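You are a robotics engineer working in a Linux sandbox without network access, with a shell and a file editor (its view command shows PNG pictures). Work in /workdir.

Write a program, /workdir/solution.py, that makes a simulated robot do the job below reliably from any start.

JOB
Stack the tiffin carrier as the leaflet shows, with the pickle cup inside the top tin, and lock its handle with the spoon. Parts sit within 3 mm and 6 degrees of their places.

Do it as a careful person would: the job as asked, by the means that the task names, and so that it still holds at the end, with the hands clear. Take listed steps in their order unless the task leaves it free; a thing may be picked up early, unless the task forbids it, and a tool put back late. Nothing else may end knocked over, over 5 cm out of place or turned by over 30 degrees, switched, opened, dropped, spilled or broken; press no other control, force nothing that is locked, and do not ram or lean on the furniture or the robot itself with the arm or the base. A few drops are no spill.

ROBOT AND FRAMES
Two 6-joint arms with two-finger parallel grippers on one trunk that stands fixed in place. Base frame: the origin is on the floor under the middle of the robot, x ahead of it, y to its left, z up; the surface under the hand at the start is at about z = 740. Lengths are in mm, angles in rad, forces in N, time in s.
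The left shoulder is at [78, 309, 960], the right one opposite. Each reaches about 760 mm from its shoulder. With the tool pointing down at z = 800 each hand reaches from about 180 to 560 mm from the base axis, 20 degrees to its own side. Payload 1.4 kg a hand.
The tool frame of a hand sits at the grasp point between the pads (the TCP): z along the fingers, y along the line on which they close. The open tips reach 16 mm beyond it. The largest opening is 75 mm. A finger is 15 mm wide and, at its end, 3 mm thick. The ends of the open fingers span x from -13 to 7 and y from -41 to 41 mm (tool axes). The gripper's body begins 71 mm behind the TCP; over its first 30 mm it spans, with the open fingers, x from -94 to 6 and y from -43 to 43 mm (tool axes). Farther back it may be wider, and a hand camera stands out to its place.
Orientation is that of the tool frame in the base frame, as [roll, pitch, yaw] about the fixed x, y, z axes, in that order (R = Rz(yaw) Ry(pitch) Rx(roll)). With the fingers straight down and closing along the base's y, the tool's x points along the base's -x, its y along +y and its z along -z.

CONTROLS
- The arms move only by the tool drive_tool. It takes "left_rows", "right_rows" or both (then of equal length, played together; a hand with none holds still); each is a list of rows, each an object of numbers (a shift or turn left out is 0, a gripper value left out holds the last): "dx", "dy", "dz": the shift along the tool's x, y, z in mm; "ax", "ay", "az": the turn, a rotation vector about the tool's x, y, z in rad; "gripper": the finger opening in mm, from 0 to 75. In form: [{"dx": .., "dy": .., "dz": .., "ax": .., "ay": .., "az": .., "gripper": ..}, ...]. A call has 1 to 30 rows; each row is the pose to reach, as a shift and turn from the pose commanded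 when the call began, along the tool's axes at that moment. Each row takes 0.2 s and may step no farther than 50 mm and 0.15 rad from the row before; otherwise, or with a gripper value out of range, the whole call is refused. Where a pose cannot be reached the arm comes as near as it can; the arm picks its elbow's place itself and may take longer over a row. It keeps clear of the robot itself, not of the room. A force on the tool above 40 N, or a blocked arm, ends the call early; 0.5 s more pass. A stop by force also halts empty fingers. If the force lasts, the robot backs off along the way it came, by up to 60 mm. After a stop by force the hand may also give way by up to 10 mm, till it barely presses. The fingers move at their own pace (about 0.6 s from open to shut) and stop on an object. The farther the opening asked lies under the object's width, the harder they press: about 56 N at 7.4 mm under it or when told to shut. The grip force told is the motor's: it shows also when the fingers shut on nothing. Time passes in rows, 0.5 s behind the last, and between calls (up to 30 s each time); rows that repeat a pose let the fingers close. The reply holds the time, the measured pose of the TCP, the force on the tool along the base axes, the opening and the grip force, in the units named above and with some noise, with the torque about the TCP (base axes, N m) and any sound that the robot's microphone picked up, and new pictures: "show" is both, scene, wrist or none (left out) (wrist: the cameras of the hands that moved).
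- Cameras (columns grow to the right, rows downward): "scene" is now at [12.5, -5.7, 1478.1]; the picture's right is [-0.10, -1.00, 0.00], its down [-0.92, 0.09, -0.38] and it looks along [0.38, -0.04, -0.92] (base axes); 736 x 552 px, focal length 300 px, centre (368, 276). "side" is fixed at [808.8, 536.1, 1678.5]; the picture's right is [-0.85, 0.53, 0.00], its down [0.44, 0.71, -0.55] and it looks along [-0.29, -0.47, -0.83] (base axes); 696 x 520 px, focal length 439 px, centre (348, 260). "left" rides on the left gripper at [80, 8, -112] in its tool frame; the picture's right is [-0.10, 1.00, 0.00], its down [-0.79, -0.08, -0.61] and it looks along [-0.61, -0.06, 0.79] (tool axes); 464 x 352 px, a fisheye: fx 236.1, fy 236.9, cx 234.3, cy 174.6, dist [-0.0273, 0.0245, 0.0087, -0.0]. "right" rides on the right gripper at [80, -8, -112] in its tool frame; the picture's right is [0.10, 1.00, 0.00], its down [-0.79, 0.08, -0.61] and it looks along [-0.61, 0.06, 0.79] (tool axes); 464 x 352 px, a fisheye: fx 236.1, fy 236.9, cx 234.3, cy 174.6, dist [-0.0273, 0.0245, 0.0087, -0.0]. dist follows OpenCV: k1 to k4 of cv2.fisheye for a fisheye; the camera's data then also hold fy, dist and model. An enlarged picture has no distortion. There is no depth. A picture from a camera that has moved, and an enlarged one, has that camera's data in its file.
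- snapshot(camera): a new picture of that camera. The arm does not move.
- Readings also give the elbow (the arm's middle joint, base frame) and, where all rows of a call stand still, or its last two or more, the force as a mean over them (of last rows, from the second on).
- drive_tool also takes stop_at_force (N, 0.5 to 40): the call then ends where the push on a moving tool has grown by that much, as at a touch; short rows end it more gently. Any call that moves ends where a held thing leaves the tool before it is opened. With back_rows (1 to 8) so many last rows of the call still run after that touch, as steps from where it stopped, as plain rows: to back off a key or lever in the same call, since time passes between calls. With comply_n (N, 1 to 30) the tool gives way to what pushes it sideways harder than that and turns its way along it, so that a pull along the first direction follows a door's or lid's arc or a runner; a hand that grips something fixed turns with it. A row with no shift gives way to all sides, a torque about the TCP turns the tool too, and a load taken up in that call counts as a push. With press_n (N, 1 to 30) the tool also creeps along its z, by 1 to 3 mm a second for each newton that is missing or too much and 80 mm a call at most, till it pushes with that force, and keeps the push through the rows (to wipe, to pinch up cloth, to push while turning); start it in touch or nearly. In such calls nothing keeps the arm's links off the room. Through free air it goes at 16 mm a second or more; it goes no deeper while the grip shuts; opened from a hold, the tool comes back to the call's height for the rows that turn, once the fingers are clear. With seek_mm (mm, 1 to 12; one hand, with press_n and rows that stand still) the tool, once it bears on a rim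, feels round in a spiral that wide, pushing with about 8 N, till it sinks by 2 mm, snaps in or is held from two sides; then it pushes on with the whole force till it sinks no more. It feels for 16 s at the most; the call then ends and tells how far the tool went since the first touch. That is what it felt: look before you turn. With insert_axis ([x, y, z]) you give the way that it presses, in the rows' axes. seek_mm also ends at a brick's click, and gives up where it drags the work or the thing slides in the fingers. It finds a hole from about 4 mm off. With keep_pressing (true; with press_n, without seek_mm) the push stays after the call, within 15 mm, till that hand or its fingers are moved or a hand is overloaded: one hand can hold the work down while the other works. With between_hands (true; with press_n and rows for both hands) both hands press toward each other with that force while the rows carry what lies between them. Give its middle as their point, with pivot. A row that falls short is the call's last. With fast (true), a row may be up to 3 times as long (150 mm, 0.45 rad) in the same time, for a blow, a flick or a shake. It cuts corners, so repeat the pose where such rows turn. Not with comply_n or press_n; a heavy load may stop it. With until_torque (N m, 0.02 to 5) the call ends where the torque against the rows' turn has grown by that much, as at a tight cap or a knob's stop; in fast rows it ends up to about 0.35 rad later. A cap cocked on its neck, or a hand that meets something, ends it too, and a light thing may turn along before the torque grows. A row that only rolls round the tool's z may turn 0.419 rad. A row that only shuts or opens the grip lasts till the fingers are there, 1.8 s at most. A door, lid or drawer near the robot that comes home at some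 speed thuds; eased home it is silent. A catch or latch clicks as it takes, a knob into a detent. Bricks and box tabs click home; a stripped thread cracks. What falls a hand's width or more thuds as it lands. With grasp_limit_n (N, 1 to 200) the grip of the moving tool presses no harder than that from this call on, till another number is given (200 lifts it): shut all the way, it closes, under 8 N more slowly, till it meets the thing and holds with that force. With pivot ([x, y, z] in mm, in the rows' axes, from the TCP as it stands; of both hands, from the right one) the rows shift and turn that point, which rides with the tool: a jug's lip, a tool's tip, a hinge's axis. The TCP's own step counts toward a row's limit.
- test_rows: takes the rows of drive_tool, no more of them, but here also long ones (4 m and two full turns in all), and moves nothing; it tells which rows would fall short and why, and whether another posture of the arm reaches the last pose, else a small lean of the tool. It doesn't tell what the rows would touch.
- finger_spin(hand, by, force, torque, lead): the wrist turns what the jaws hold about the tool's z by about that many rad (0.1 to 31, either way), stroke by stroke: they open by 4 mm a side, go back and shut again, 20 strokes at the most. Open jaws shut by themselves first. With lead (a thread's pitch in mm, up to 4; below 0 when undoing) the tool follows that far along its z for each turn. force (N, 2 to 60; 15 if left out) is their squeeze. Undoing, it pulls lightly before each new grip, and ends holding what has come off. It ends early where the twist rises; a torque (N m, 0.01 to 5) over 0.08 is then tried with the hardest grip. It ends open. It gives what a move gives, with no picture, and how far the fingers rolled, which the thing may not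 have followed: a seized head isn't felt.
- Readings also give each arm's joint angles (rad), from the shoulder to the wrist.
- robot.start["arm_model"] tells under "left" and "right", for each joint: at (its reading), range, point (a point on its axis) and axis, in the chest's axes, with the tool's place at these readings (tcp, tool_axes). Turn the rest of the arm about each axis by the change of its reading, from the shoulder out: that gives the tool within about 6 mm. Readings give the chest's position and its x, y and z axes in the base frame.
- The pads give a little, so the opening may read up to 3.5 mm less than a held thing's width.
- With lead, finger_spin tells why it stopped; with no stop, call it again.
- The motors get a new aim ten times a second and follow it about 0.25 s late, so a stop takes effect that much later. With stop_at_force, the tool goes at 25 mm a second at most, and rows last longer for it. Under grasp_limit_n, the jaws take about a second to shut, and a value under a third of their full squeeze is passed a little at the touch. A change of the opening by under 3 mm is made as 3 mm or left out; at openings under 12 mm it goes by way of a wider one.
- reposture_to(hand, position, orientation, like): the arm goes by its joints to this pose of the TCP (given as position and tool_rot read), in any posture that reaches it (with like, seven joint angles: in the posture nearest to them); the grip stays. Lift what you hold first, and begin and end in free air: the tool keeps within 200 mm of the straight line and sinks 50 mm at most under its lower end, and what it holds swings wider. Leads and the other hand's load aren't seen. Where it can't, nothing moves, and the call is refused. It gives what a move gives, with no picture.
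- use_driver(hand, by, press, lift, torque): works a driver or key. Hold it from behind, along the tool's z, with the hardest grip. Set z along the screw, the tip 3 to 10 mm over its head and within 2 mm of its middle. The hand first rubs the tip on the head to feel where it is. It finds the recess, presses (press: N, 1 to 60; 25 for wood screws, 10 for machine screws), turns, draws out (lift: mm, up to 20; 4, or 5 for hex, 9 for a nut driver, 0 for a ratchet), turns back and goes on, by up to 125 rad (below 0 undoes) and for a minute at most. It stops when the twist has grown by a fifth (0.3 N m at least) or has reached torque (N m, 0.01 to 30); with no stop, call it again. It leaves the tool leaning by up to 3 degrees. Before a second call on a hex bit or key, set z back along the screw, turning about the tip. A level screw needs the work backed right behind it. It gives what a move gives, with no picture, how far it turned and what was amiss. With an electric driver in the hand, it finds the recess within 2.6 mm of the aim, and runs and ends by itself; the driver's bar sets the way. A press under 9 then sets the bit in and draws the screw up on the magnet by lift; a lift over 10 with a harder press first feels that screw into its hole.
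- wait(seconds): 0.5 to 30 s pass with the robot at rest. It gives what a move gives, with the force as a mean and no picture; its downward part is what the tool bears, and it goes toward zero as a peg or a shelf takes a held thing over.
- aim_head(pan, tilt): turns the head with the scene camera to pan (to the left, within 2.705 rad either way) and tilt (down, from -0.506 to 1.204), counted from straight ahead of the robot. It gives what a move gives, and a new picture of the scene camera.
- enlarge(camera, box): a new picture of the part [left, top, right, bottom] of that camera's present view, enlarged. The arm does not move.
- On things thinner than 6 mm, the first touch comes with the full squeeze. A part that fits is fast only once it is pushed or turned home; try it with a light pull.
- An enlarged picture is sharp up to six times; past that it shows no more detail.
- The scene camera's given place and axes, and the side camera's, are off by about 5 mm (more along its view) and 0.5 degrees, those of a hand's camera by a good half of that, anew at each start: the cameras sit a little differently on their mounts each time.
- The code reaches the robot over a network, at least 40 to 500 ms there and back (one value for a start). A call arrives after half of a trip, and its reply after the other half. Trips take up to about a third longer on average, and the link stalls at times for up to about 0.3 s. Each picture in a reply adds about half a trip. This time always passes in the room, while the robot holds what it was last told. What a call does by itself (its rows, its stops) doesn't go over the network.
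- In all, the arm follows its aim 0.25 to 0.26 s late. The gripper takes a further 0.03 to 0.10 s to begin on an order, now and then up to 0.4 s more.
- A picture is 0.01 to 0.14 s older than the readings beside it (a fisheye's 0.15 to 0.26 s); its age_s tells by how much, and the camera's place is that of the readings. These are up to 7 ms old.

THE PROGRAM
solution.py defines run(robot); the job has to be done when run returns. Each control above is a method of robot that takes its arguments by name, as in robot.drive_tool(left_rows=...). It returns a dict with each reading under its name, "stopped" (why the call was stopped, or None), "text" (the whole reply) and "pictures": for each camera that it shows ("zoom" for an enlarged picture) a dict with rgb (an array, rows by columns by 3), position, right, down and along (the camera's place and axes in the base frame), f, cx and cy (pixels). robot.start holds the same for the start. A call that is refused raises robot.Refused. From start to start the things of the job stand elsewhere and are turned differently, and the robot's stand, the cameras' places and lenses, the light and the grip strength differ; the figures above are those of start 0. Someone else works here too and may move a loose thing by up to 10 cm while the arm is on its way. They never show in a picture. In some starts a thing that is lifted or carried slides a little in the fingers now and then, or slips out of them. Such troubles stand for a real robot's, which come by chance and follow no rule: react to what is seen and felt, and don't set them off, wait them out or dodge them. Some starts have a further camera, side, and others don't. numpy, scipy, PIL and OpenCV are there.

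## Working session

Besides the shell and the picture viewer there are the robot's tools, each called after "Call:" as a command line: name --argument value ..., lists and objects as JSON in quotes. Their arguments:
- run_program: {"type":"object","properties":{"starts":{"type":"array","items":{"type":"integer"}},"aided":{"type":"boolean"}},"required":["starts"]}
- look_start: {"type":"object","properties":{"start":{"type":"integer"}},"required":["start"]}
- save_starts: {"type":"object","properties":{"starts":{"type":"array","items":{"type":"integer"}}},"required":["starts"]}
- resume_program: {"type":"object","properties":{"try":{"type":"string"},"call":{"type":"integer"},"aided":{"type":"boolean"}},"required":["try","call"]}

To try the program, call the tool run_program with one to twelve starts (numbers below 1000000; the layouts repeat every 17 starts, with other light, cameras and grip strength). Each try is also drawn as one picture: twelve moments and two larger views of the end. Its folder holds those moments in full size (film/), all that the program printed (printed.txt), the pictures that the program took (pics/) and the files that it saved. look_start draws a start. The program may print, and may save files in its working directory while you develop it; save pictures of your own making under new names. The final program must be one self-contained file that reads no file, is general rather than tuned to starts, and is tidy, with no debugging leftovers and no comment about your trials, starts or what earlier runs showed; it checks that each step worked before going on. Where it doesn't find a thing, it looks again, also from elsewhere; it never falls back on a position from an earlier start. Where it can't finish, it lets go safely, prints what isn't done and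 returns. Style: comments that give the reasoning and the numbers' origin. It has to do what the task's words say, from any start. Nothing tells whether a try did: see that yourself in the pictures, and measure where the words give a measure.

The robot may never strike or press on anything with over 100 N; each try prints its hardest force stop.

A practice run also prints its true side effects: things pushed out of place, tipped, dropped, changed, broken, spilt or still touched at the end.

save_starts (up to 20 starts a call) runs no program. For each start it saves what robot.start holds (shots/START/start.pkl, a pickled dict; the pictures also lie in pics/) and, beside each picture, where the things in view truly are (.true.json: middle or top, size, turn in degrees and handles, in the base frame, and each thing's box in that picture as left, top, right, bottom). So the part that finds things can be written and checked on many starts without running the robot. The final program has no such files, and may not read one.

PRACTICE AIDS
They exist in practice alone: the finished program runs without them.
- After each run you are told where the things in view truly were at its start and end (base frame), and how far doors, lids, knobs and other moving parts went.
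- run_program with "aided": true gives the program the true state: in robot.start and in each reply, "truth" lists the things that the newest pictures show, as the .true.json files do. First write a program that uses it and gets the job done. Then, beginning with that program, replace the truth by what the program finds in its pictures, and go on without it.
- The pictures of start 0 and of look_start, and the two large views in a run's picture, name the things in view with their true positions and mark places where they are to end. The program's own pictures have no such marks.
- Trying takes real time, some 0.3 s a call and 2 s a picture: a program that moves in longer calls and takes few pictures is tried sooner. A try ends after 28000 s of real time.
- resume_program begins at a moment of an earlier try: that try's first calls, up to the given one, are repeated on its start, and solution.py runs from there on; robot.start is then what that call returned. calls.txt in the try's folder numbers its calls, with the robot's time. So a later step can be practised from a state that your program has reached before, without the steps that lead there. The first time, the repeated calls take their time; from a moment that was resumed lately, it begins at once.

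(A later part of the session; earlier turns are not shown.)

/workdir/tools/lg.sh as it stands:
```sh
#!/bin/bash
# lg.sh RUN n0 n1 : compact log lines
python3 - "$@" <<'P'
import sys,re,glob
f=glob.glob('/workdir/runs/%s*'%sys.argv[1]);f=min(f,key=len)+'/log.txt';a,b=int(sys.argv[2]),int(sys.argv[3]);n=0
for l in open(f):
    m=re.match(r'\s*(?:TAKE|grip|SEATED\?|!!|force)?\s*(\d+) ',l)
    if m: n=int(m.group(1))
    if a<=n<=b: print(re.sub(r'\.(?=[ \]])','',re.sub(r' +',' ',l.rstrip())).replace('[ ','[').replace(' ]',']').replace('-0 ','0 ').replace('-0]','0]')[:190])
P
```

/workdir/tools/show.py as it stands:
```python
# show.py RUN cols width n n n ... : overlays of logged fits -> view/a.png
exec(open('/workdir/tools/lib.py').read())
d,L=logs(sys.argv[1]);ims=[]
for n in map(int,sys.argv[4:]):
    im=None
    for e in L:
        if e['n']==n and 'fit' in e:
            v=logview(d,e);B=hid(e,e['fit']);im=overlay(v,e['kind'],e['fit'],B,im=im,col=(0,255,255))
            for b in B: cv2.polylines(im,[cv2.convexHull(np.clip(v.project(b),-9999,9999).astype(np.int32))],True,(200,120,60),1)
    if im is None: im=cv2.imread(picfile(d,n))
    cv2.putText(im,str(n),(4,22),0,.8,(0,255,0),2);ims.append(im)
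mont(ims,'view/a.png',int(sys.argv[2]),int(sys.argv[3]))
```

```bash
cd /workdir && cat src/20_vision.py
```

```text
# ------------------------------------------------------------------- parts
# Sizes measured on enlarged pictures. A part's origin is the middle of its foot, with x
# along the posts, lugs or slots; the spoon's is the middle of its axis, x toward the bowl.

TABLE = 740.0
POST_X, POST_TOP = 58.3, 177.0
HEIGHT = {"frame": 8.0, "tin": 48.0, "lid": 20.0, "cup": 23.0, "handle": 46.0, "spoon": 7.0}
RADIUS = {"frame": 60.0, "tin": 55.0, "lid": 55.0, "cup": 23.0}
ROUND = ("lid", "cup")
SHANK_RADIUS, BOWL = 2.5, 79.0
ON_REST = pose(21 * Z, rot(15 * DEG * X))  # how the spoon lies over the table, on its rest
OFF_REST = pose(4.5 * Z, rot(-DEG * Y))

# Colour layers in which an edge is looked for; ANY takes a step either way in any of them.
PALE, TEAL, BRIGHT, BLACK, STEEL, ANY = range(6)

# An edge model is an array with a row for each sample: its point, half the stretch of edge
# that it stands for, the direction in which its layer falls, and the layer.


def edge_rows(points, along, falling, layer):
    points = np.atleast_2d(points)
    columns = [np.broadcast_to(v, points.shape) for v in (points, along, falling)]
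    return np.column_stack(columns + [np.full(len(points), layer)])


def ring(radius, z, layer, falling=1, count=60):
    angles = (np.arange(count) + 0.5) * 2 * np.pi / count
    out = np.column_stack([np.cos(angles), np.sin(angles), np.zeros(count)])
    along = np.cross(Z, out) * min(1.5, np.pi * radius / count)
    return edge_rows(out * radius + Z * z, along, out * falling, layer)


def line(a, b, falling, layer, count):
    a, b = np.asarray(a, float), np.asarray(b, float)
    shares = (np.arange(count) + 0.5) / count
    return edge_rows(a + np.outer(shares, b - a), (b - a) * 0.35 / count, falling, layer)


def toward(edges, eye):
    """For samples on an upright wall round the z axis: how squarely it faces the eye."""
    return np.sum(unit(edges[:, :2]) * unit(eye - edges[:, :3])[:, :2], axis=1)


def box_outline(middle, half, eye, layer, spacing, rounding=0.0, axes=(0, 1, 2)):
    """The edges of a box that form its outline as seen from the eye."""
    rows = [np.zeros((0, 10))]
    core = np.asarray(half, float) - rounding
    for axis, s, t in itertools.product(axes, (-1, 1), (-1, 1)):
        along, one, other = np.roll(np.eye(3), -axis, axis=0) * [[1], [s], [t]]
        centre = middle + (one + other) * core
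        if ((eye - centre) @ one > 0) != ((eye - centre) @ other > 0):
            out = unit(np.cross(along, eye - centre))
            out *= np.sign(out @ (one + other))
            centre = centre + rounding * out
            count = int(2 * core[axis] / spacing)
            if count:
                rows.append(line(centre - along * core, centre + along * core, out, layer, count))
    return np.vstack(rows)


def sight_meets_box(points, eye, middle, half):
    sight = points - eye
    sight[np.abs(sight) < 1e-9] = 1e-9
    a, b = (np.subtract(middle, half) - eye) / sight, (np.add(middle, half) - eye) / sight
    return np.minimum(a, b).max(axis=1) < np.maximum(a, b).min(axis=1)


def frame_edges(eye):
    rows = [ring(60, 8, PALE)]
    for x in (-POST_X, POST_X):
        # The posts mirror the table, so their sides are faint; their flat tips shine.
        rows.append(box_outline(np.array([x, 0, 90]), (1.5, 7, 73), eye, ANY, 14, axes=(2,)))
        for s in (-1, 1):
            edge = x + 0.7 * s
            rows.append(line((edge, -3, POST_TOP), (edge, 3, POST_TOP), s * X, PALE, 3))
            rows.append(line((x - 0.5, 3 * s, POST_TOP), (x + 0.5, 3 * s, POST_TOP),
                             s * Y, PALE, 3))
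    return np.vstack(rows)


def tin_edges(eye):
    lugs = []
    for s, t in itertools.product((-1, 1), repeat=2):
        lugs.append(line((56 * s, 8.2 * t, 42), (64 * s, 8.2 * t, 42), -t * Y, PALE, 3))
        lugs.append(line((56 * s, 11.2 * t, 42), (64 * s, 11.2 * t, 42), t * Y, PALE, 3))
        lugs.append(line((64 * s, 8.2 * t, 42), (64 * s, 11.2 * t, 42), s * X, PALE, 1))
    lugs = np.vstack(lugs)
    sight = eye - lugs[:, :3]
    at_rim = lugs[:, :2] + sight[:, :2] * 6 / np.maximum(sight[:, 2:], 1)
    return np.vstack([ring(55, 48, PALE, count=80), lugs[norm(at_rim) > 56]])


def lid_edges(eye):
    """The flange's top: against what lies behind it on the far side, else against shade."""
    far, near = ring(55.1, 20, TEAL), ring(55.2, 20, BRIGHT)
    inner, knob = ring(49.4, 20, BRIGHT, falling=-1, count=40), ring(10, 14.3, BRIGHT, count=16)
    return np.vstack([far[toward(far, eye) < 0.08], near[toward(near, eye) >= 0.08],
                      inner[toward(inner, eye) < -0.1], knob[toward(knob, eye) > 0.1]])


def handle_edges(eye):
    boxes = [((0, 0, 2.5), (55, 13.8, 2.5), 0), ((0, 0, 2.5), (8.9, 31.9, 2.5), 0),
             ((0, 0, 41.5), (8.8, 31.8, 4.5), 3.4)]
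    for s in (-1, 1):
        boxes += [((65.85 * s, 0, 2.5), (4.85, 13.8, 2.5), 0),
                  ((0, 28.2 * s, 21), (8.8, 3.5, 17), 1.5)]
        boxes += [((58 * s, 10.95 * t, 2.5), (3, 2.85, 2.5), 0) for t in (-1, 1)]
    edges = np.vstack([box_outline(np.array(middle), half, eye, BLACK, 4.2, rounding)
                       for middle, half, rounding in boxes])
    beside = edges[:, :3] + 1.6 * edges[:, 6:9]
    covered = [sight_meets_box(beside, eye, middle, half) for middle, half, _ in boxes]
    return edges[~np.any(covered, axis=0)]


def finger_edges(_):
    """The outline of the wide-open fingertips in their own hand's camera, in tool axes."""
    rows = []
    for s in (-1, 1):
        rows += [line((5, 38.2 * s, 16), (5, 40.4 * s, 16), Z, BLACK, 4),
                 line((5, 40.7 * s, 15), (5, 45.3 * s, -10), s * Y, BLACK, 8),
                 line((4, 37.75 * s, 16), (-7, 37.9 * s, 16), Z, BLACK, 3),
                 line((-10, 37.9 * s, 14), (-33.6, 37.9 * s, -20), -X, BLACK, 12)]
    return np.vstack(rows)


def spoon_edges(eye):
    rise = np.arctan2(eye[2], eye[1])
    across = np.array([0, -np.sin(rise), np.cos(rise)])
    rows = [line(-100 * X - 0.4 * across, -100 * X + 0.4 * across, -X, STEEL, 2)]
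    for s in (-1, 1):
        side = np.vstack([line((-100, 0.7, 0), (-94, SHANK_RADIUS, 0), s * across, STEEL, 2),
                          line((-94, SHANK_RADIUS, 0), (56, SHANK_RADIUS, 0), s * across, STEEL, 22)])
        # The shank is a mirror. Seen squarely, it is grey only where it throws the sight above
        # the horizon; seen lengthwise, it is grey from side to side.
        lengthwise = np.abs(unit(eye - side[:, :3])[:, 0]) ** 3
        share = s * lengthwise + (1 - lengthwise) * np.sin((s + 1) * np.pi / 4 - rise / 2)
        for column in (1, 4):
            side[:, column:column + 2] = np.outer(side[:, column] * share, across[1:])
        rows.append(side)
    bowl = ring(1, 0.3, STEEL, count=36)
    bowl[:, :6] *= [21, 14, 1, 14, 9, 0]
    bowl[:, 0] += BOWL
    return np.vstack(rows + [bowl[bowl[:, 0] > 59.5]])


EDGES = {"frame": frame_edges, "tin": tin_edges, "lid": lid_edges,
         "cup": lambda _: ring(RADIUS["cup"], HEIGHT["cup"], PALE, count=48),
         "cup in tin": lambda _: ring(RADIUS["cup"], HEIGHT["cup"], BRIGHT, falling=-1, count=48),
         "handle": handle_edges, "spoon": spoon_edges, "fingers": finger_edges}

# ------------------------------------------------------------------ vision


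def camera_place(picture):
    axes = np.column_stack([picture["right"], picture["down"], picture["along"]])
    return pose(picture["position"], Rotation.from_matrix(axes).as_matrix())


def is_table(rgb):
    """The table is a dull red: green is about 0.67 of red, and blue nearly as strong."""
    r, g, b = np.moveaxis(rgb, -1, 0)
    return (g < 0.8 * r) & (g < 1.33 * b)


class View:
    """A picture without distortion, its camera's pose, and its colour layers."""

    def __init__(self, picture, place):
        self.place, self.f = place, picture["f"]
        self.centre = np.array([picture["cx"], picture["cy"]]) - 0.5
        rgb = picture["rgb"].astype(np.float32)
        self.size = np.array(rgb.shape[1::-1])
        # Exposure differs between cameras, so the table's red is brought to 100.
        table = rgb[::4, ::4][is_table(rgb[::4, ::4])]
        if len(table) > 200:
            rgb *= 100 / np.clip(np.median(table[:, 0]), 60, 170)
        self.rgb = rgb
        r, g, b = np.moveaxis(rgb, -1, 0)
        light = np.maximum(r, g)
        tint = np.abs(r - g) / (light + 10)  # tells a black part from its shadow
        # A mirror may be white or nearly black, but it is greyer than table, wood and lids.
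        steel = 25 * np.log(light + 10) - 130 * np.abs(r - (g + b) / 2) / (light + 10)
        self.layers = np.dstack([1.3 * (g - 0.67 * r), 0.7 * (g - r), g,
                                 -0.35 * light - 100 * tint, steel])

    @property
    def eye(self):
        return self.place[:3, 3]

    def project(self, points):
        local = (points - self.eye) @ self.place[:3, :3]
        return self.centre + self.f * local[..., :2] / np.maximum(local[..., 2:], 1.0)

    def on_plane(self, pixels, z):
        flat = (np.asarray(pixels) - self.centre) / self.f
        rays = np.concatenate([flat, np.ones_like(flat[..., :1])], -1) @ self.place[:3, :3].T
        return self.eye + rays * (z - self.eye[2]) / np.minimum(rays[..., 2:], -1e-3)

    def scale_at(self, point):
        """Pixels per millimetre."""
        return self.f / max((point - self.eye) @ self.place[:3, 2], 30.0)

    def covered(self, pixels, bodies):
        """Which pixels lie outside the picture or within the outline of a convex body."""
        hidden = np.any((pixels < 2) | (pixels > self.size - 3), axis=1)
        for body in bodies:
            hidden |= inside_hull(pixels, self.project(body))
        return hidden


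def inside_hull(points, corners):
    hull = cv2.convexHull(corners.astype(np.float32))[:, 0]
    sides, offsets = np.roll(hull, -1, axis=0) - hull, points[:, None] - hull
    return np.all(sides[:, 0] * offsets[..., 1] >= sides[:, 1] * offsets[..., 0], axis=1)


def sample(image, pixels):
    flat = pixels.reshape(pixels.shape[0], -1, 2).astype(np.float32)
    values = cv2.remap(image, flat, None, cv2.INTER_LINEAR, borderMode=cv2.BORDER_REPLICATE)
    return values.reshape(pixels.shape[:-1] + image.shape[2:])


class Drawn:
    """The edges of a part at a pose as a view would show them, less what bodies hide."""

    def __init__(self, kind, place, view, bodies=()):
        edges = EDGES[kind]((view.eye - place[:3, 3]) @ place[:3, :3])
        self.total = len(edges)
        edges = edges[~view.covered(view.project(apply(place, edges[:, :3])), bodies)]
        self.points, self.layer = apply(place, edges[:, :3]), edges[:, 9].astype(int)
        self.pixels = view.project(self.points)
        self.along = view.project(self.points + edges[:, 3:6] @ place[:3, :3].T) - self.pixels
        falling = view.project(self.points + 0.1 * edges[:, 6:9] @ place[:3, :3].T) - self.pixels
        normal = unit(self.along[:, ::-1] * [1, -1])
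        self.normal = normal * np.sign(np.sum(normal * falling, axis=1))[:, None]


def find_steps(view, drawn, reach):
    """Offset (px) and height of the likeliest step across each sample; height 0 if none."""
    pitch, blur = 0.5, 0.9
    kernel = np.arange(-5, 6) * pitch
    kernel = -kernel * np.exp(-0.5 * (kernel / blur) ** 2)
    kernel /= kernel[kernel > 0].sum()
    count = int(reach / pitch) + 7
    offsets = np.arange(-count, count + 1) * pitch
    pixels = (drawn.pixels[:, None, None] + offsets[:, None] * drawn.normal[:, None, None]
              + np.linspace(-1, 1, 7)[:, None, None] * drawn.along[:, None, None])
    profile = sample(view.layers, pixels).mean(axis=1)
    fall = np.lib.stride_tricks.sliding_window_view(profile, len(kernel), axis=1) @ kernel
    fall = np.dstack([fall, 1.5 * norm(fall[..., :STEEL])])
    rows = np.arange(len(fall))
    fall, offsets = fall[rows, :, drawn.layer], offsets[6:-6]
    before, here, after = fall[:, :-2], fall[:, 1:-1], fall[:, 2:]
    peaks = np.where((here >= before) & (here > after) & (here > 6), here, 0)
    best = np.argmax(np.sqrt(peaks) * np.exp(-0.5 * (offsets / reach) ** 2), axis=1)
    a, b, c = before[rows, best], here[rows, best], after[rows, best]
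    fraction = np.clip(0.5 * (c - a) / np.maximum(2 * b - a - c, 1e-6), -0.5, 0.5)
    return offsets[best] + pitch * fraction, peaks[rows, best]


class Fit:
    """A fitted pose; of the samples in view, `share` lie on a step, and `seen` of them all."""

    def __init__(self, place, hits=0.0, shown=1, total=1):
        self.place, self.share, self.seen = place, hits / max(shown, 1), hits / total

    @property
    def good(self):
        return self.share > 0.5 and self.seen > 0.22


def spreads(sideways, height, tilt, turn, roll=None):
    """How far a guess may be off (mm, degrees): along its own x, y and z, and about them."""
    return np.array([sideways, sideways, height, (roll or tilt) * DEG, tilt * DEG, turn * DEG])


def spread_axes(guess):
    """Takes a shift and turn from the base axes to those of the guess, laid level."""
    return np.kron(np.eye(2), rot(-Z * yaw_of(guess)))


FREE = spreads(50, 12, 8, 15)
UNLEVELLED = spreads(50, 12, 0.6, 15)
STANDING = spreads(50, 0.2, 0.01, 15)
UPRIGHT = spreads(50, 0.4, 0.3, 15)  # for the frame, whose posts show the camera's tilt


def refine(kind, place, sights, spread=FREE, reaches=(3.5, 2.5, 1.6, 1.0, 0.8), prior=None):
    """Pulls a model's edges onto the steps in (view, hiding bodies) pairs: robust least squares."""
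    prior = place if prior is None else prior
    stiffness = spread_axes(prior).T / np.square(spread) @ spread_axes(prior)
    if kind in ROUND:
        stiffness[3:, 3:] += 1e6 * np.outer(prior[:3, 2], prior[:3, 2])  # no spin shows
    for reach in reaches:
        matches, shown, total = [], 0, 0
        for view, bodies in sights:
            drawn = Drawn(kind, place, view, bodies)
            if len(drawn.pixels) < 8:
                return Fit(place)
            scale = view.scale_at(drawn.points.mean(axis=0))
            across, height = find_steps(view, drawn, max(reach * scale, 1.5))
            matches.append((view, apply(inv(place), drawn.points), drawn.normal / scale,
                            drawn.pixels + across[:, None] * drawn.normal,
                            np.minimum(height / 18, 1)))
            shown, total = shown + len(across), total + drawn.total
        for _ in range(4):
            astray = np.concatenate(offset(prior, place))
            matrix, pull, hits = stiffness.copy(), -stiffness @ astray, 0.0
            for view, local, normal, found, strength in matches:
                points = apply(place, local)
                pixels = view.project(points)
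                miss = np.sum((found - pixels) * normal, axis=1)
                slope = np.column_stack([np.sum((view.project(points + 0.01 * axis) - pixels)
                                                * normal, axis=1) for axis in (X, Y, Z)]) / 0.01
                slope = np.hstack([slope, np.cross(points - place[:3, 3], slope)])
                # Neighbouring samples err together, so each counts as good to 0.4 mm only.
                weight = strength / (1 + (2.5 * miss / reach) ** 2) ** 2 / 0.4**2
                matrix += slope.T @ (weight[:, None] * slope)
                pull += slope.T @ (weight * miss)
                hits += np.sum((strength > 0) * np.exp(-(miss / 0.6) ** 4))
            step = np.linalg.solve(matrix, pull)
            place = pose(place[:3, 3] + step[:3], rot(step[3:]) @ place[:3, :3])
    return Fit(place, hits, shown, total)


class Slopes:
    """A shrunken picture's gradients, for scoring many poses of a model quickly."""

    def __init__(self, view, cell):
        self.cell = max(cell, 1.0)
        blurred = cv2.GaussianBlur(view.layers, (0, 0), 0.7 * self.cell)
        columns, rows = (np.arange(0, n, self.cell) for n in view.size)
        down, right = np.gradient(sample(blurred, np.dstack(np.meshgrid(columns, rows))),
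                                  axis=(0, 1))
        slopes = np.stack([right, down], axis=-1)
        self.slopes = np.pad(slopes[:, :, [PALE, TEAL, BRIGHT, BLACK, STEEL, BRIGHT]],
                             ((1, 1), (1, 1), (0, 0), (0, 0)))

    def best_shift(self, drawn, span):
        """The best score of the drawn edges within span px either way, and its shift."""
        steps = np.arange(-int(span / self.cell), int(span / self.cell) + 1)
        cells = np.rint(drawn.pixels / self.cell).astype(int) + 1
        columns = np.clip(cells[:, :1] + steps, 0, self.slopes.shape[1] - 1)[:, None]
        rows = np.clip(cells[:, 1:] + steps, 0, self.slopes.shape[0] - 1)[:, :, None]
        layer = drawn.layer[:, None, None]
        fall = -np.einsum("nijk,nk->nij", self.slopes[rows, columns, layer], drawn.normal)
        score = np.clip(np.where(layer == ANY, np.abs(fall), fall) / 9, -0.3, 1).sum(axis=0)
        row, column = np.unravel_index(np.argmax(score), score.shape)
        return score[row, column] / drawn.total, steps[[column, row]] * self.cell


def spun(place, angle):
    return place @ level((0, 0, 0), angle)


def locate(kind, guess, view, span, spread=FREE, turn=8 * DEG, riders=(), bodies=()):
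    """Finds a part within span mm and turn rad of a guess.

    riders are bodies that hide it and go with it (in its axes); bodies stay where they are.
    """
    def hiding(place):
        return [apply(place, body) for body in riders] + list(bodies)

    middle = apply(guess, Z[None] * HEIGHT.get(kind, 0))[0]
    scale, sight = view.scale_at(middle), middle - view.eye
    coarse = Slopes(view, 1.5 * scale)
    has_ring = kind not in ("handle", "spoon")
    turns = [0] if has_ring else np.linspace(-turn, turn, 2 * int(turn / (2.5 * DEG)) + 1)
    # A wrong distance changes the apparent size enough to matter only from close by.
    depths = np.linspace(-0.5, 0.5, 5) * span if norm(sight) < 400 and spread[2] > 5 else (0,)
    tries = []
    for angle, depth in itertools.product(turns, depths):
        place = shifted(spun(guess, angle), unit(sight) * depth)
        drawn = Drawn(kind, place, view, hiding(place))
        if len(drawn.pixels) >= 8:
            score, shift = coarse.best_shift(drawn, span * scale)
            shift = view.place[:3, :2] @ shift / view.scale_at(middle + unit(sight) * depth)
            if len(depths) == 1:
                shift -= sight * shift[2] / sight[2]
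            tries.append((score, shifted(place, shift)))
    best = Fit(guess)
    for _, place in sorted(tries, key=lambda t: -t[0])[:3]:
        fit = refine(kind, place, [(view, hiding(place))], spread)
        if turn and kind in ("tin", "frame"):
            # The ring is placed; the lugs or posts now tell the turn.
            fine, slack = Slopes(view, 0.7 * scale), 3 * scale * (kind == "frame")
            angle = max(np.arange(-turn, turn, DEG), key=lambda a: fine.best_shift(
                Drawn(kind, spun(fit.place, a), view, hiding(fit.place)), slack)[0])
            fit = refine(kind, spun(fit.place, angle), [(view, hiding(fit.place))], spread,
                         (2.0, 1.4, 1.0, 0.8), prior=spun(place, angle))
        # A fit that strays far beyond the guess's spread has caught something else.
        astray = np.abs(spread_axes(guess) @ np.concatenate(offset(guess, fit.place))) / spread
        if fit.seen > best.seen and astray[2:5].max() < 3.5:
            best = fit
        if best.share > 0.85:
            break
    return best


def triangulate(kind, place, sights, span, spread):
    """Slides each end of a long part along the first view's sight till the second view agrees."""
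    (first, _), (second, bodies) = sights
    sight = unit(place[:3, 3] - first.eye)
    hinge = unit(np.cross(sight, place[:3, 0])) / 100  # a mm at the spoon's ends
    steps = np.arange(-span, span + 1, 1.5)
    slopes = Slopes(second, 0.8 * second.scale_at(place[:3, 3]))
    tries = [pose(place[:3, 3] + depth * sight, rot(tip * hinge) @ place[:3, :3])
             for depth, tip in itertools.product(steps, steps)]
    best = max(tries, key=lambda each: slopes.best_shift(Drawn(kind, each, second, bodies), 0)[0])
    fit = refine(kind, best, sights, spread, (2.5, 1.6, 1.0, 0.8), prior=place)
    agreed = refine(kind, fit.place, sights[1:], spread / 1000, (0.8,))
    return fit if agreed.share > 0.45 else Fit(place)


class Plan:
    """A view laid flat on the table, CELL mm to the pixel, with x down the rows."""

    CELL = 3.0
    XS, YS = np.arange(90, 1020, CELL), np.arange(-850, 1000, CELL)
    # Each kind's colour, the height of its plainest face, and its half length and width.
    SHAPES = {"frame": ("steel", 8, 60, 60), "tin": ("steel", 48, 55, 55),
              "lid": ("teal", 14, 55, 55), "cup": ("steel", 23, 22, 22),
              "handle": ("black", 3, 71, 13), "spoon": ("steel", 20, 100, 14)}

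    def __init__(self, view):
        self.view = view
        r, g, b = np.moveaxis(view.rgb, -1, 0)
        grey = np.clip((g / (r + 1) - 0.74) / 0.14, 0, 1) * (g < 1.3 * r) * (g < 1.3 * b)
        colours = {"table": is_table(cv2.GaussianBlur(view.rgb, (0, 0), 1)),
                   "teal": np.clip((g - 1.2 * r) / 15, 0, 1),
                   "steel": grey * np.clip((g - 52) / 20, 0, 1),
                   "black": grey * np.clip((76 - g) / 15, 0, 1)}
        self.colours = {name: image.astype(np.float32) for name, image in colours.items()}

    def flat(self, colour, height=0.0):
        points = np.stack(np.meshgrid(self.XS, self.YS, [TABLE + height], indexing="ij"), -1)
        pixels = self.view.project(points[:, :, 0]).astype(np.float32)
        return cv2.remap(self.colours[colour], pixels, None, cv2.INTER_LINEAR)

    def stencil(self, kind, yaw):
        """Weights that give a shape's mean colour less that of a band round it."""
        _, _, length, width = self.SHAPES[kind]
        steps = np.arange(-(length + 12) // self.CELL, 1) * self.CELL
        x, y = np.meshgrid(*[np.r_[steps, -steps[-2::-1]]] * 2, indexing="ij")
        x, y = x * np.cos(yaw) + y * np.sin(yaw), y * np.cos(yaw) - x * np.sin(yaw)
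        if length == width:
            pieces = [np.hypot(x, y) - length]
        elif kind == "spoon":
            pieces = [np.hypot((x - BOWL) / 1.5, y) - width,
                      np.maximum(np.abs(x + 22) - 76, np.abs(y) - 2.2)]
        else:
            pieces = [np.maximum(np.abs(x) - length, np.abs(y) - width)]
        weights = 0.0
        for outside in pieces:
            inside, band = outside < 0, (outside > 3) & (outside < 10)
            weights += inside / inside.sum() - band / band.sum()
        return (weights / len(pieces)).astype(np.float32)

    def candidates(self, kind, count, lift=0.0):
        """Rough poses of up to count patches shaped and coloured like this kind, best first."""
        colour, height, length, width = self.SHAPES[kind]
        image = self.flat(colour, height + lift)
        yaws = ([0.0] if length == width else
                np.arange(0, 360, 2.5) * DEG if kind == "spoon" else np.arange(0, 180, 5) * DEG)
        score, best_yaw = np.full(image.shape, -1.0), np.zeros(image.shape)
        for yaw in yaws:
            match = cv2.filter2D(image, -1, self.stencil(kind, yaw))
            best_yaw[match > score] = yaw
            score = np.maximum(score, match)
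        # Parts have table round them; patches on the leaflet, the walls and the arms don't.
        side = 2 * int((length + 45) / self.CELL) + 1
        score *= np.minimum(cv2.blur(self.flat("table", height + lift), (side, side)) / 0.3, 1)
        found = []
        while len(found) < count and score.max() > 0.33:
            i, j = np.unravel_index(np.argmax(score), score.shape)
            place = level((self.XS[i], self.YS[j], TABLE + lift), best_yaw[i, j])
            found.append(place @ ON_REST if kind == "spoon" else place)
            score[np.hypot(self.XS[:, None] - self.XS[i], self.YS - self.YS[j]) < length + 20] = -1
        return found

    def patches(self, mask, least_area):
        """Bounds (x from, x to, y from, y to) of the connected patches of a flat mask."""
        _, _, stats, _ = cv2.connectedComponentsWithStats(mask.astype(np.uint8))
        return [(self.XS[i], self.XS[i + rows - 1], self.YS[j], self.YS[j + columns - 1])
                for j, i, columns, rows, area in stats[1:] if area * self.CELL**2 > least_area]

    def table_bounds(self):
        table = cv2.morphologyEx(self.flat("table"), cv2.MORPH_OPEN, np.ones((5, 5))) > 0.5
        bounds = np.array(self.patches(table, 1500)).reshape(-1, 4)
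        if not len(bounds):
            return None
        return bounds[:, 0].min(), bounds[:, 1].max(), bounds[:, 2].min(), bounds[:, 3].max()

    def tall_things(self, table):
        """Bounds of things on the table that are larger than any part, such as the leaflet."""
        side = 2 * int(64 / self.CELL) + 1
        solid = cv2.medianBlur((self.flat("table") < 0.5).astype(np.uint8), 5)
        solid = cv2.morphologyEx(solid, cv2.MORPH_OPEN, np.ones((side, side)))
        solid[(self.XS < 480) | (self.XS > table[1] - 25)] = 0  # nearer are the parked arms
        solid[:, (self.YS < table[2] + 25) | (self.YS > table[3] - 25)] = 0
        return self.patches(solid, 8000)

    def free_radius(self):
        """For each cell, how far it is to anything that isn't bare table."""
        table = cv2.medianBlur((self.flat("table") > 0.5).astype(np.uint8), 3)
        return cv2.distanceTransform(table, cv2.DIST_L2, 5) * self.CELL
```

```bash
cd /workdir && python3 tools/show.py 031_start10 2 700 609 610 613 614 2>&1 | tail -3; tools/lg.sh 031_start10 600 999 | cut -c1-200; cat exp/e25.py
```

```text
 602 watch spoon 0.84/0.45 [350.3 -45.3 895.8] t0.4 y-96 d[1.3 0.5 0.4] r[0.2 0.1 -0.9] F[1 0 0] T 343 -50 897 y-94 t3
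 603 stereo spoon 0.76/0.40 [349 -45.4 897.9] t1.9 y-95 d[-1.3 -0.1 2.1] r[1.7 -0.2 1] F[1 0 0] T 343 -50 897 y-94 t3
 tip [-72.6 -0.2 5.5] bowl [106.3 -0.1 0.1] rot [0 1.7 0] agree 0.69
 603 watch frame 0.82/0.49 [355.2 1.9 739.9] t0.5 y-95 d[0.1 0 0] r[0 0 0.1] F[1 0 0] T 348 -4 740 y-95 t0
 605 watch spoon 0.82/0.44 [349.2 -44.9 896.9] t0.6 y-96 d[0.2 0.5 0.4] r[0.2 0.1 -0.6] F[0 0 -1] T 343 -50 897 y-94 t2
 606 stereo spoon 0.75/0.39 [348.6 -45.6 897.7] t1.6 y-95 d[-0.5 -0.7 0.8] r[1 -0.1 0.6] F[0 0 -1] T 343 -50 897 y-94 t2
 tip [-72.4 -0.9 4.8] bowl [106.6 -0.5 0.4] rot [-0.1 1.4 0.1] agree 0.69
 606 watch frame 0.77/0.46 [355 1.9 739.9] t0.5 y-96 d[-0.2 0 0] r[0 0 -0.1] F[0 0 -1] T 348 -4 740 y-95 t0
 609 watch spoon 0.81/0.46 [349.9 -42.3 896.2] t0.6 y-96 d[1 3.7 0.2] r[0.1 0 -0.7] F[1 0 -1] T 343 -49 897 y-95 t2
 610 stereo spoon 0.74/0.37 [348.5 -46.1 897.9] t1.6 y-96 d[-1.4 -3.8 1.7] r[1.3 -0.1 0.8] F[1 0 -1] T 343 -49 897 y-95 t2
 tip [-71.8 -0.4 4.9] bowl [107.1 -0.6 0.7] rot [0.1 1.4 -0.1] agree 0.69
 610 watch frame 0.76/0.50 [355.1 1.9 739.9] t0.5 y-96 d[0 0 0] r[0 0 0] F[1 0 -1] T 348 -4 740 y-95 t0
 613 watch spoon 0.82/0.43 [350.3 -45.4 896.2] t0.5 y-97 d[1.5 0.4 0.4] r[-0.1 0 -1.1] F[2 0 0] T 344 -50 897 y-95 t2
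 614 stereo spoon 0.76/0.40 [349.2 -45.3 898.1] t1.7 y-96 d[-1.1 0.1 2] r[1.8 -0.2 1.1] F[2 0 0] T 344 -50 897 y-95 t2
 tip [-72.7 0.2 5.4] bowl [106.2 0 0.7] rot [0.1 1.5 0] agree 0.70
 614 watch frame 0.73/0.44 [355.2 1.9 739.9] t0.5 y-95 d[0.2 0 0] r[0 0 0.1] F[2 0 0] T 348 -4 740 y-95 t0
Traceback (most recent call last):
 File "solution.py", line 1910, in achieve
 if step(tries > 0):
 ~~~~^^^^^^^^^^^
 File "solution.py", line 1992, in g
 f(*a, **k); return o(*a, **k)
 ~^^^^^^^^^
 File "solution.py", line 1848, in lock
 self.slide_home(spoon, seat)
 ~~~~~~~~~~~~~~~^^^^^^^^^^^^^
 File "solution.py", line 1875, in slide_home
 self.guide(arm, seat @ pose(0.6 * Z, rot(X * np.clip(0, roll - 0.3, roll + 0.3))), stops, True)
 ~~~~~~~~~~^^^^^^^^^^^^^^^^^^^^^^^^^^^^^^^^^^^^^^^^^^^^^^^^^^^^^^^^^^^^^^^^^^^^^^^^^^^^^^^^^^^^^
 File "solution.py", line 1738, in guide
 raise Setback(f"the {load.kind} doesn't line up with its place")
<run_path>.Setback: the spoon doesn't line up with its place

During handling of the above exception, another exception occurred:

Traceback (most recent call last):
 File "solution.py", line 2029, in run
 try: _run(Proxy(robot))
 ~~~~^^^^^^^^^^^^^^
 File "solution.py", line 2036, in _run
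 go_on(job)
 ~~~~~^^^^^
 File "solution.py", line 2042, in go_on
 job.finish()
 ~~~~~~~~~~^^
 File "solution.py", line 1923, in finish
 self.achieve(self.lock)
 ~~~~~~~~~~~~^^^^^^^^^^^
 File "solution.py", line 1992, in g
 f(*a, **k); return o(*a, **k)
 ~^^^^^^^^^
 File "solution.py", line 1913, in achieve
 self.recover()
 ~~~~~~~~~~~~^^
 File "solution.py", line 2040, in rec
 def rec(s): raise RuntimeError('stop')
 ^^^^^^^^^^^^^^^^^^^^^^^^^^
RuntimeError: stop

def go_on(job):
    b=job.bench;b.loose=[];b.fixtures[0]=ROBOT[0]
    def rec(s): raise RuntimeError('stop')
    Job.recover=rec
    job.finish()
```

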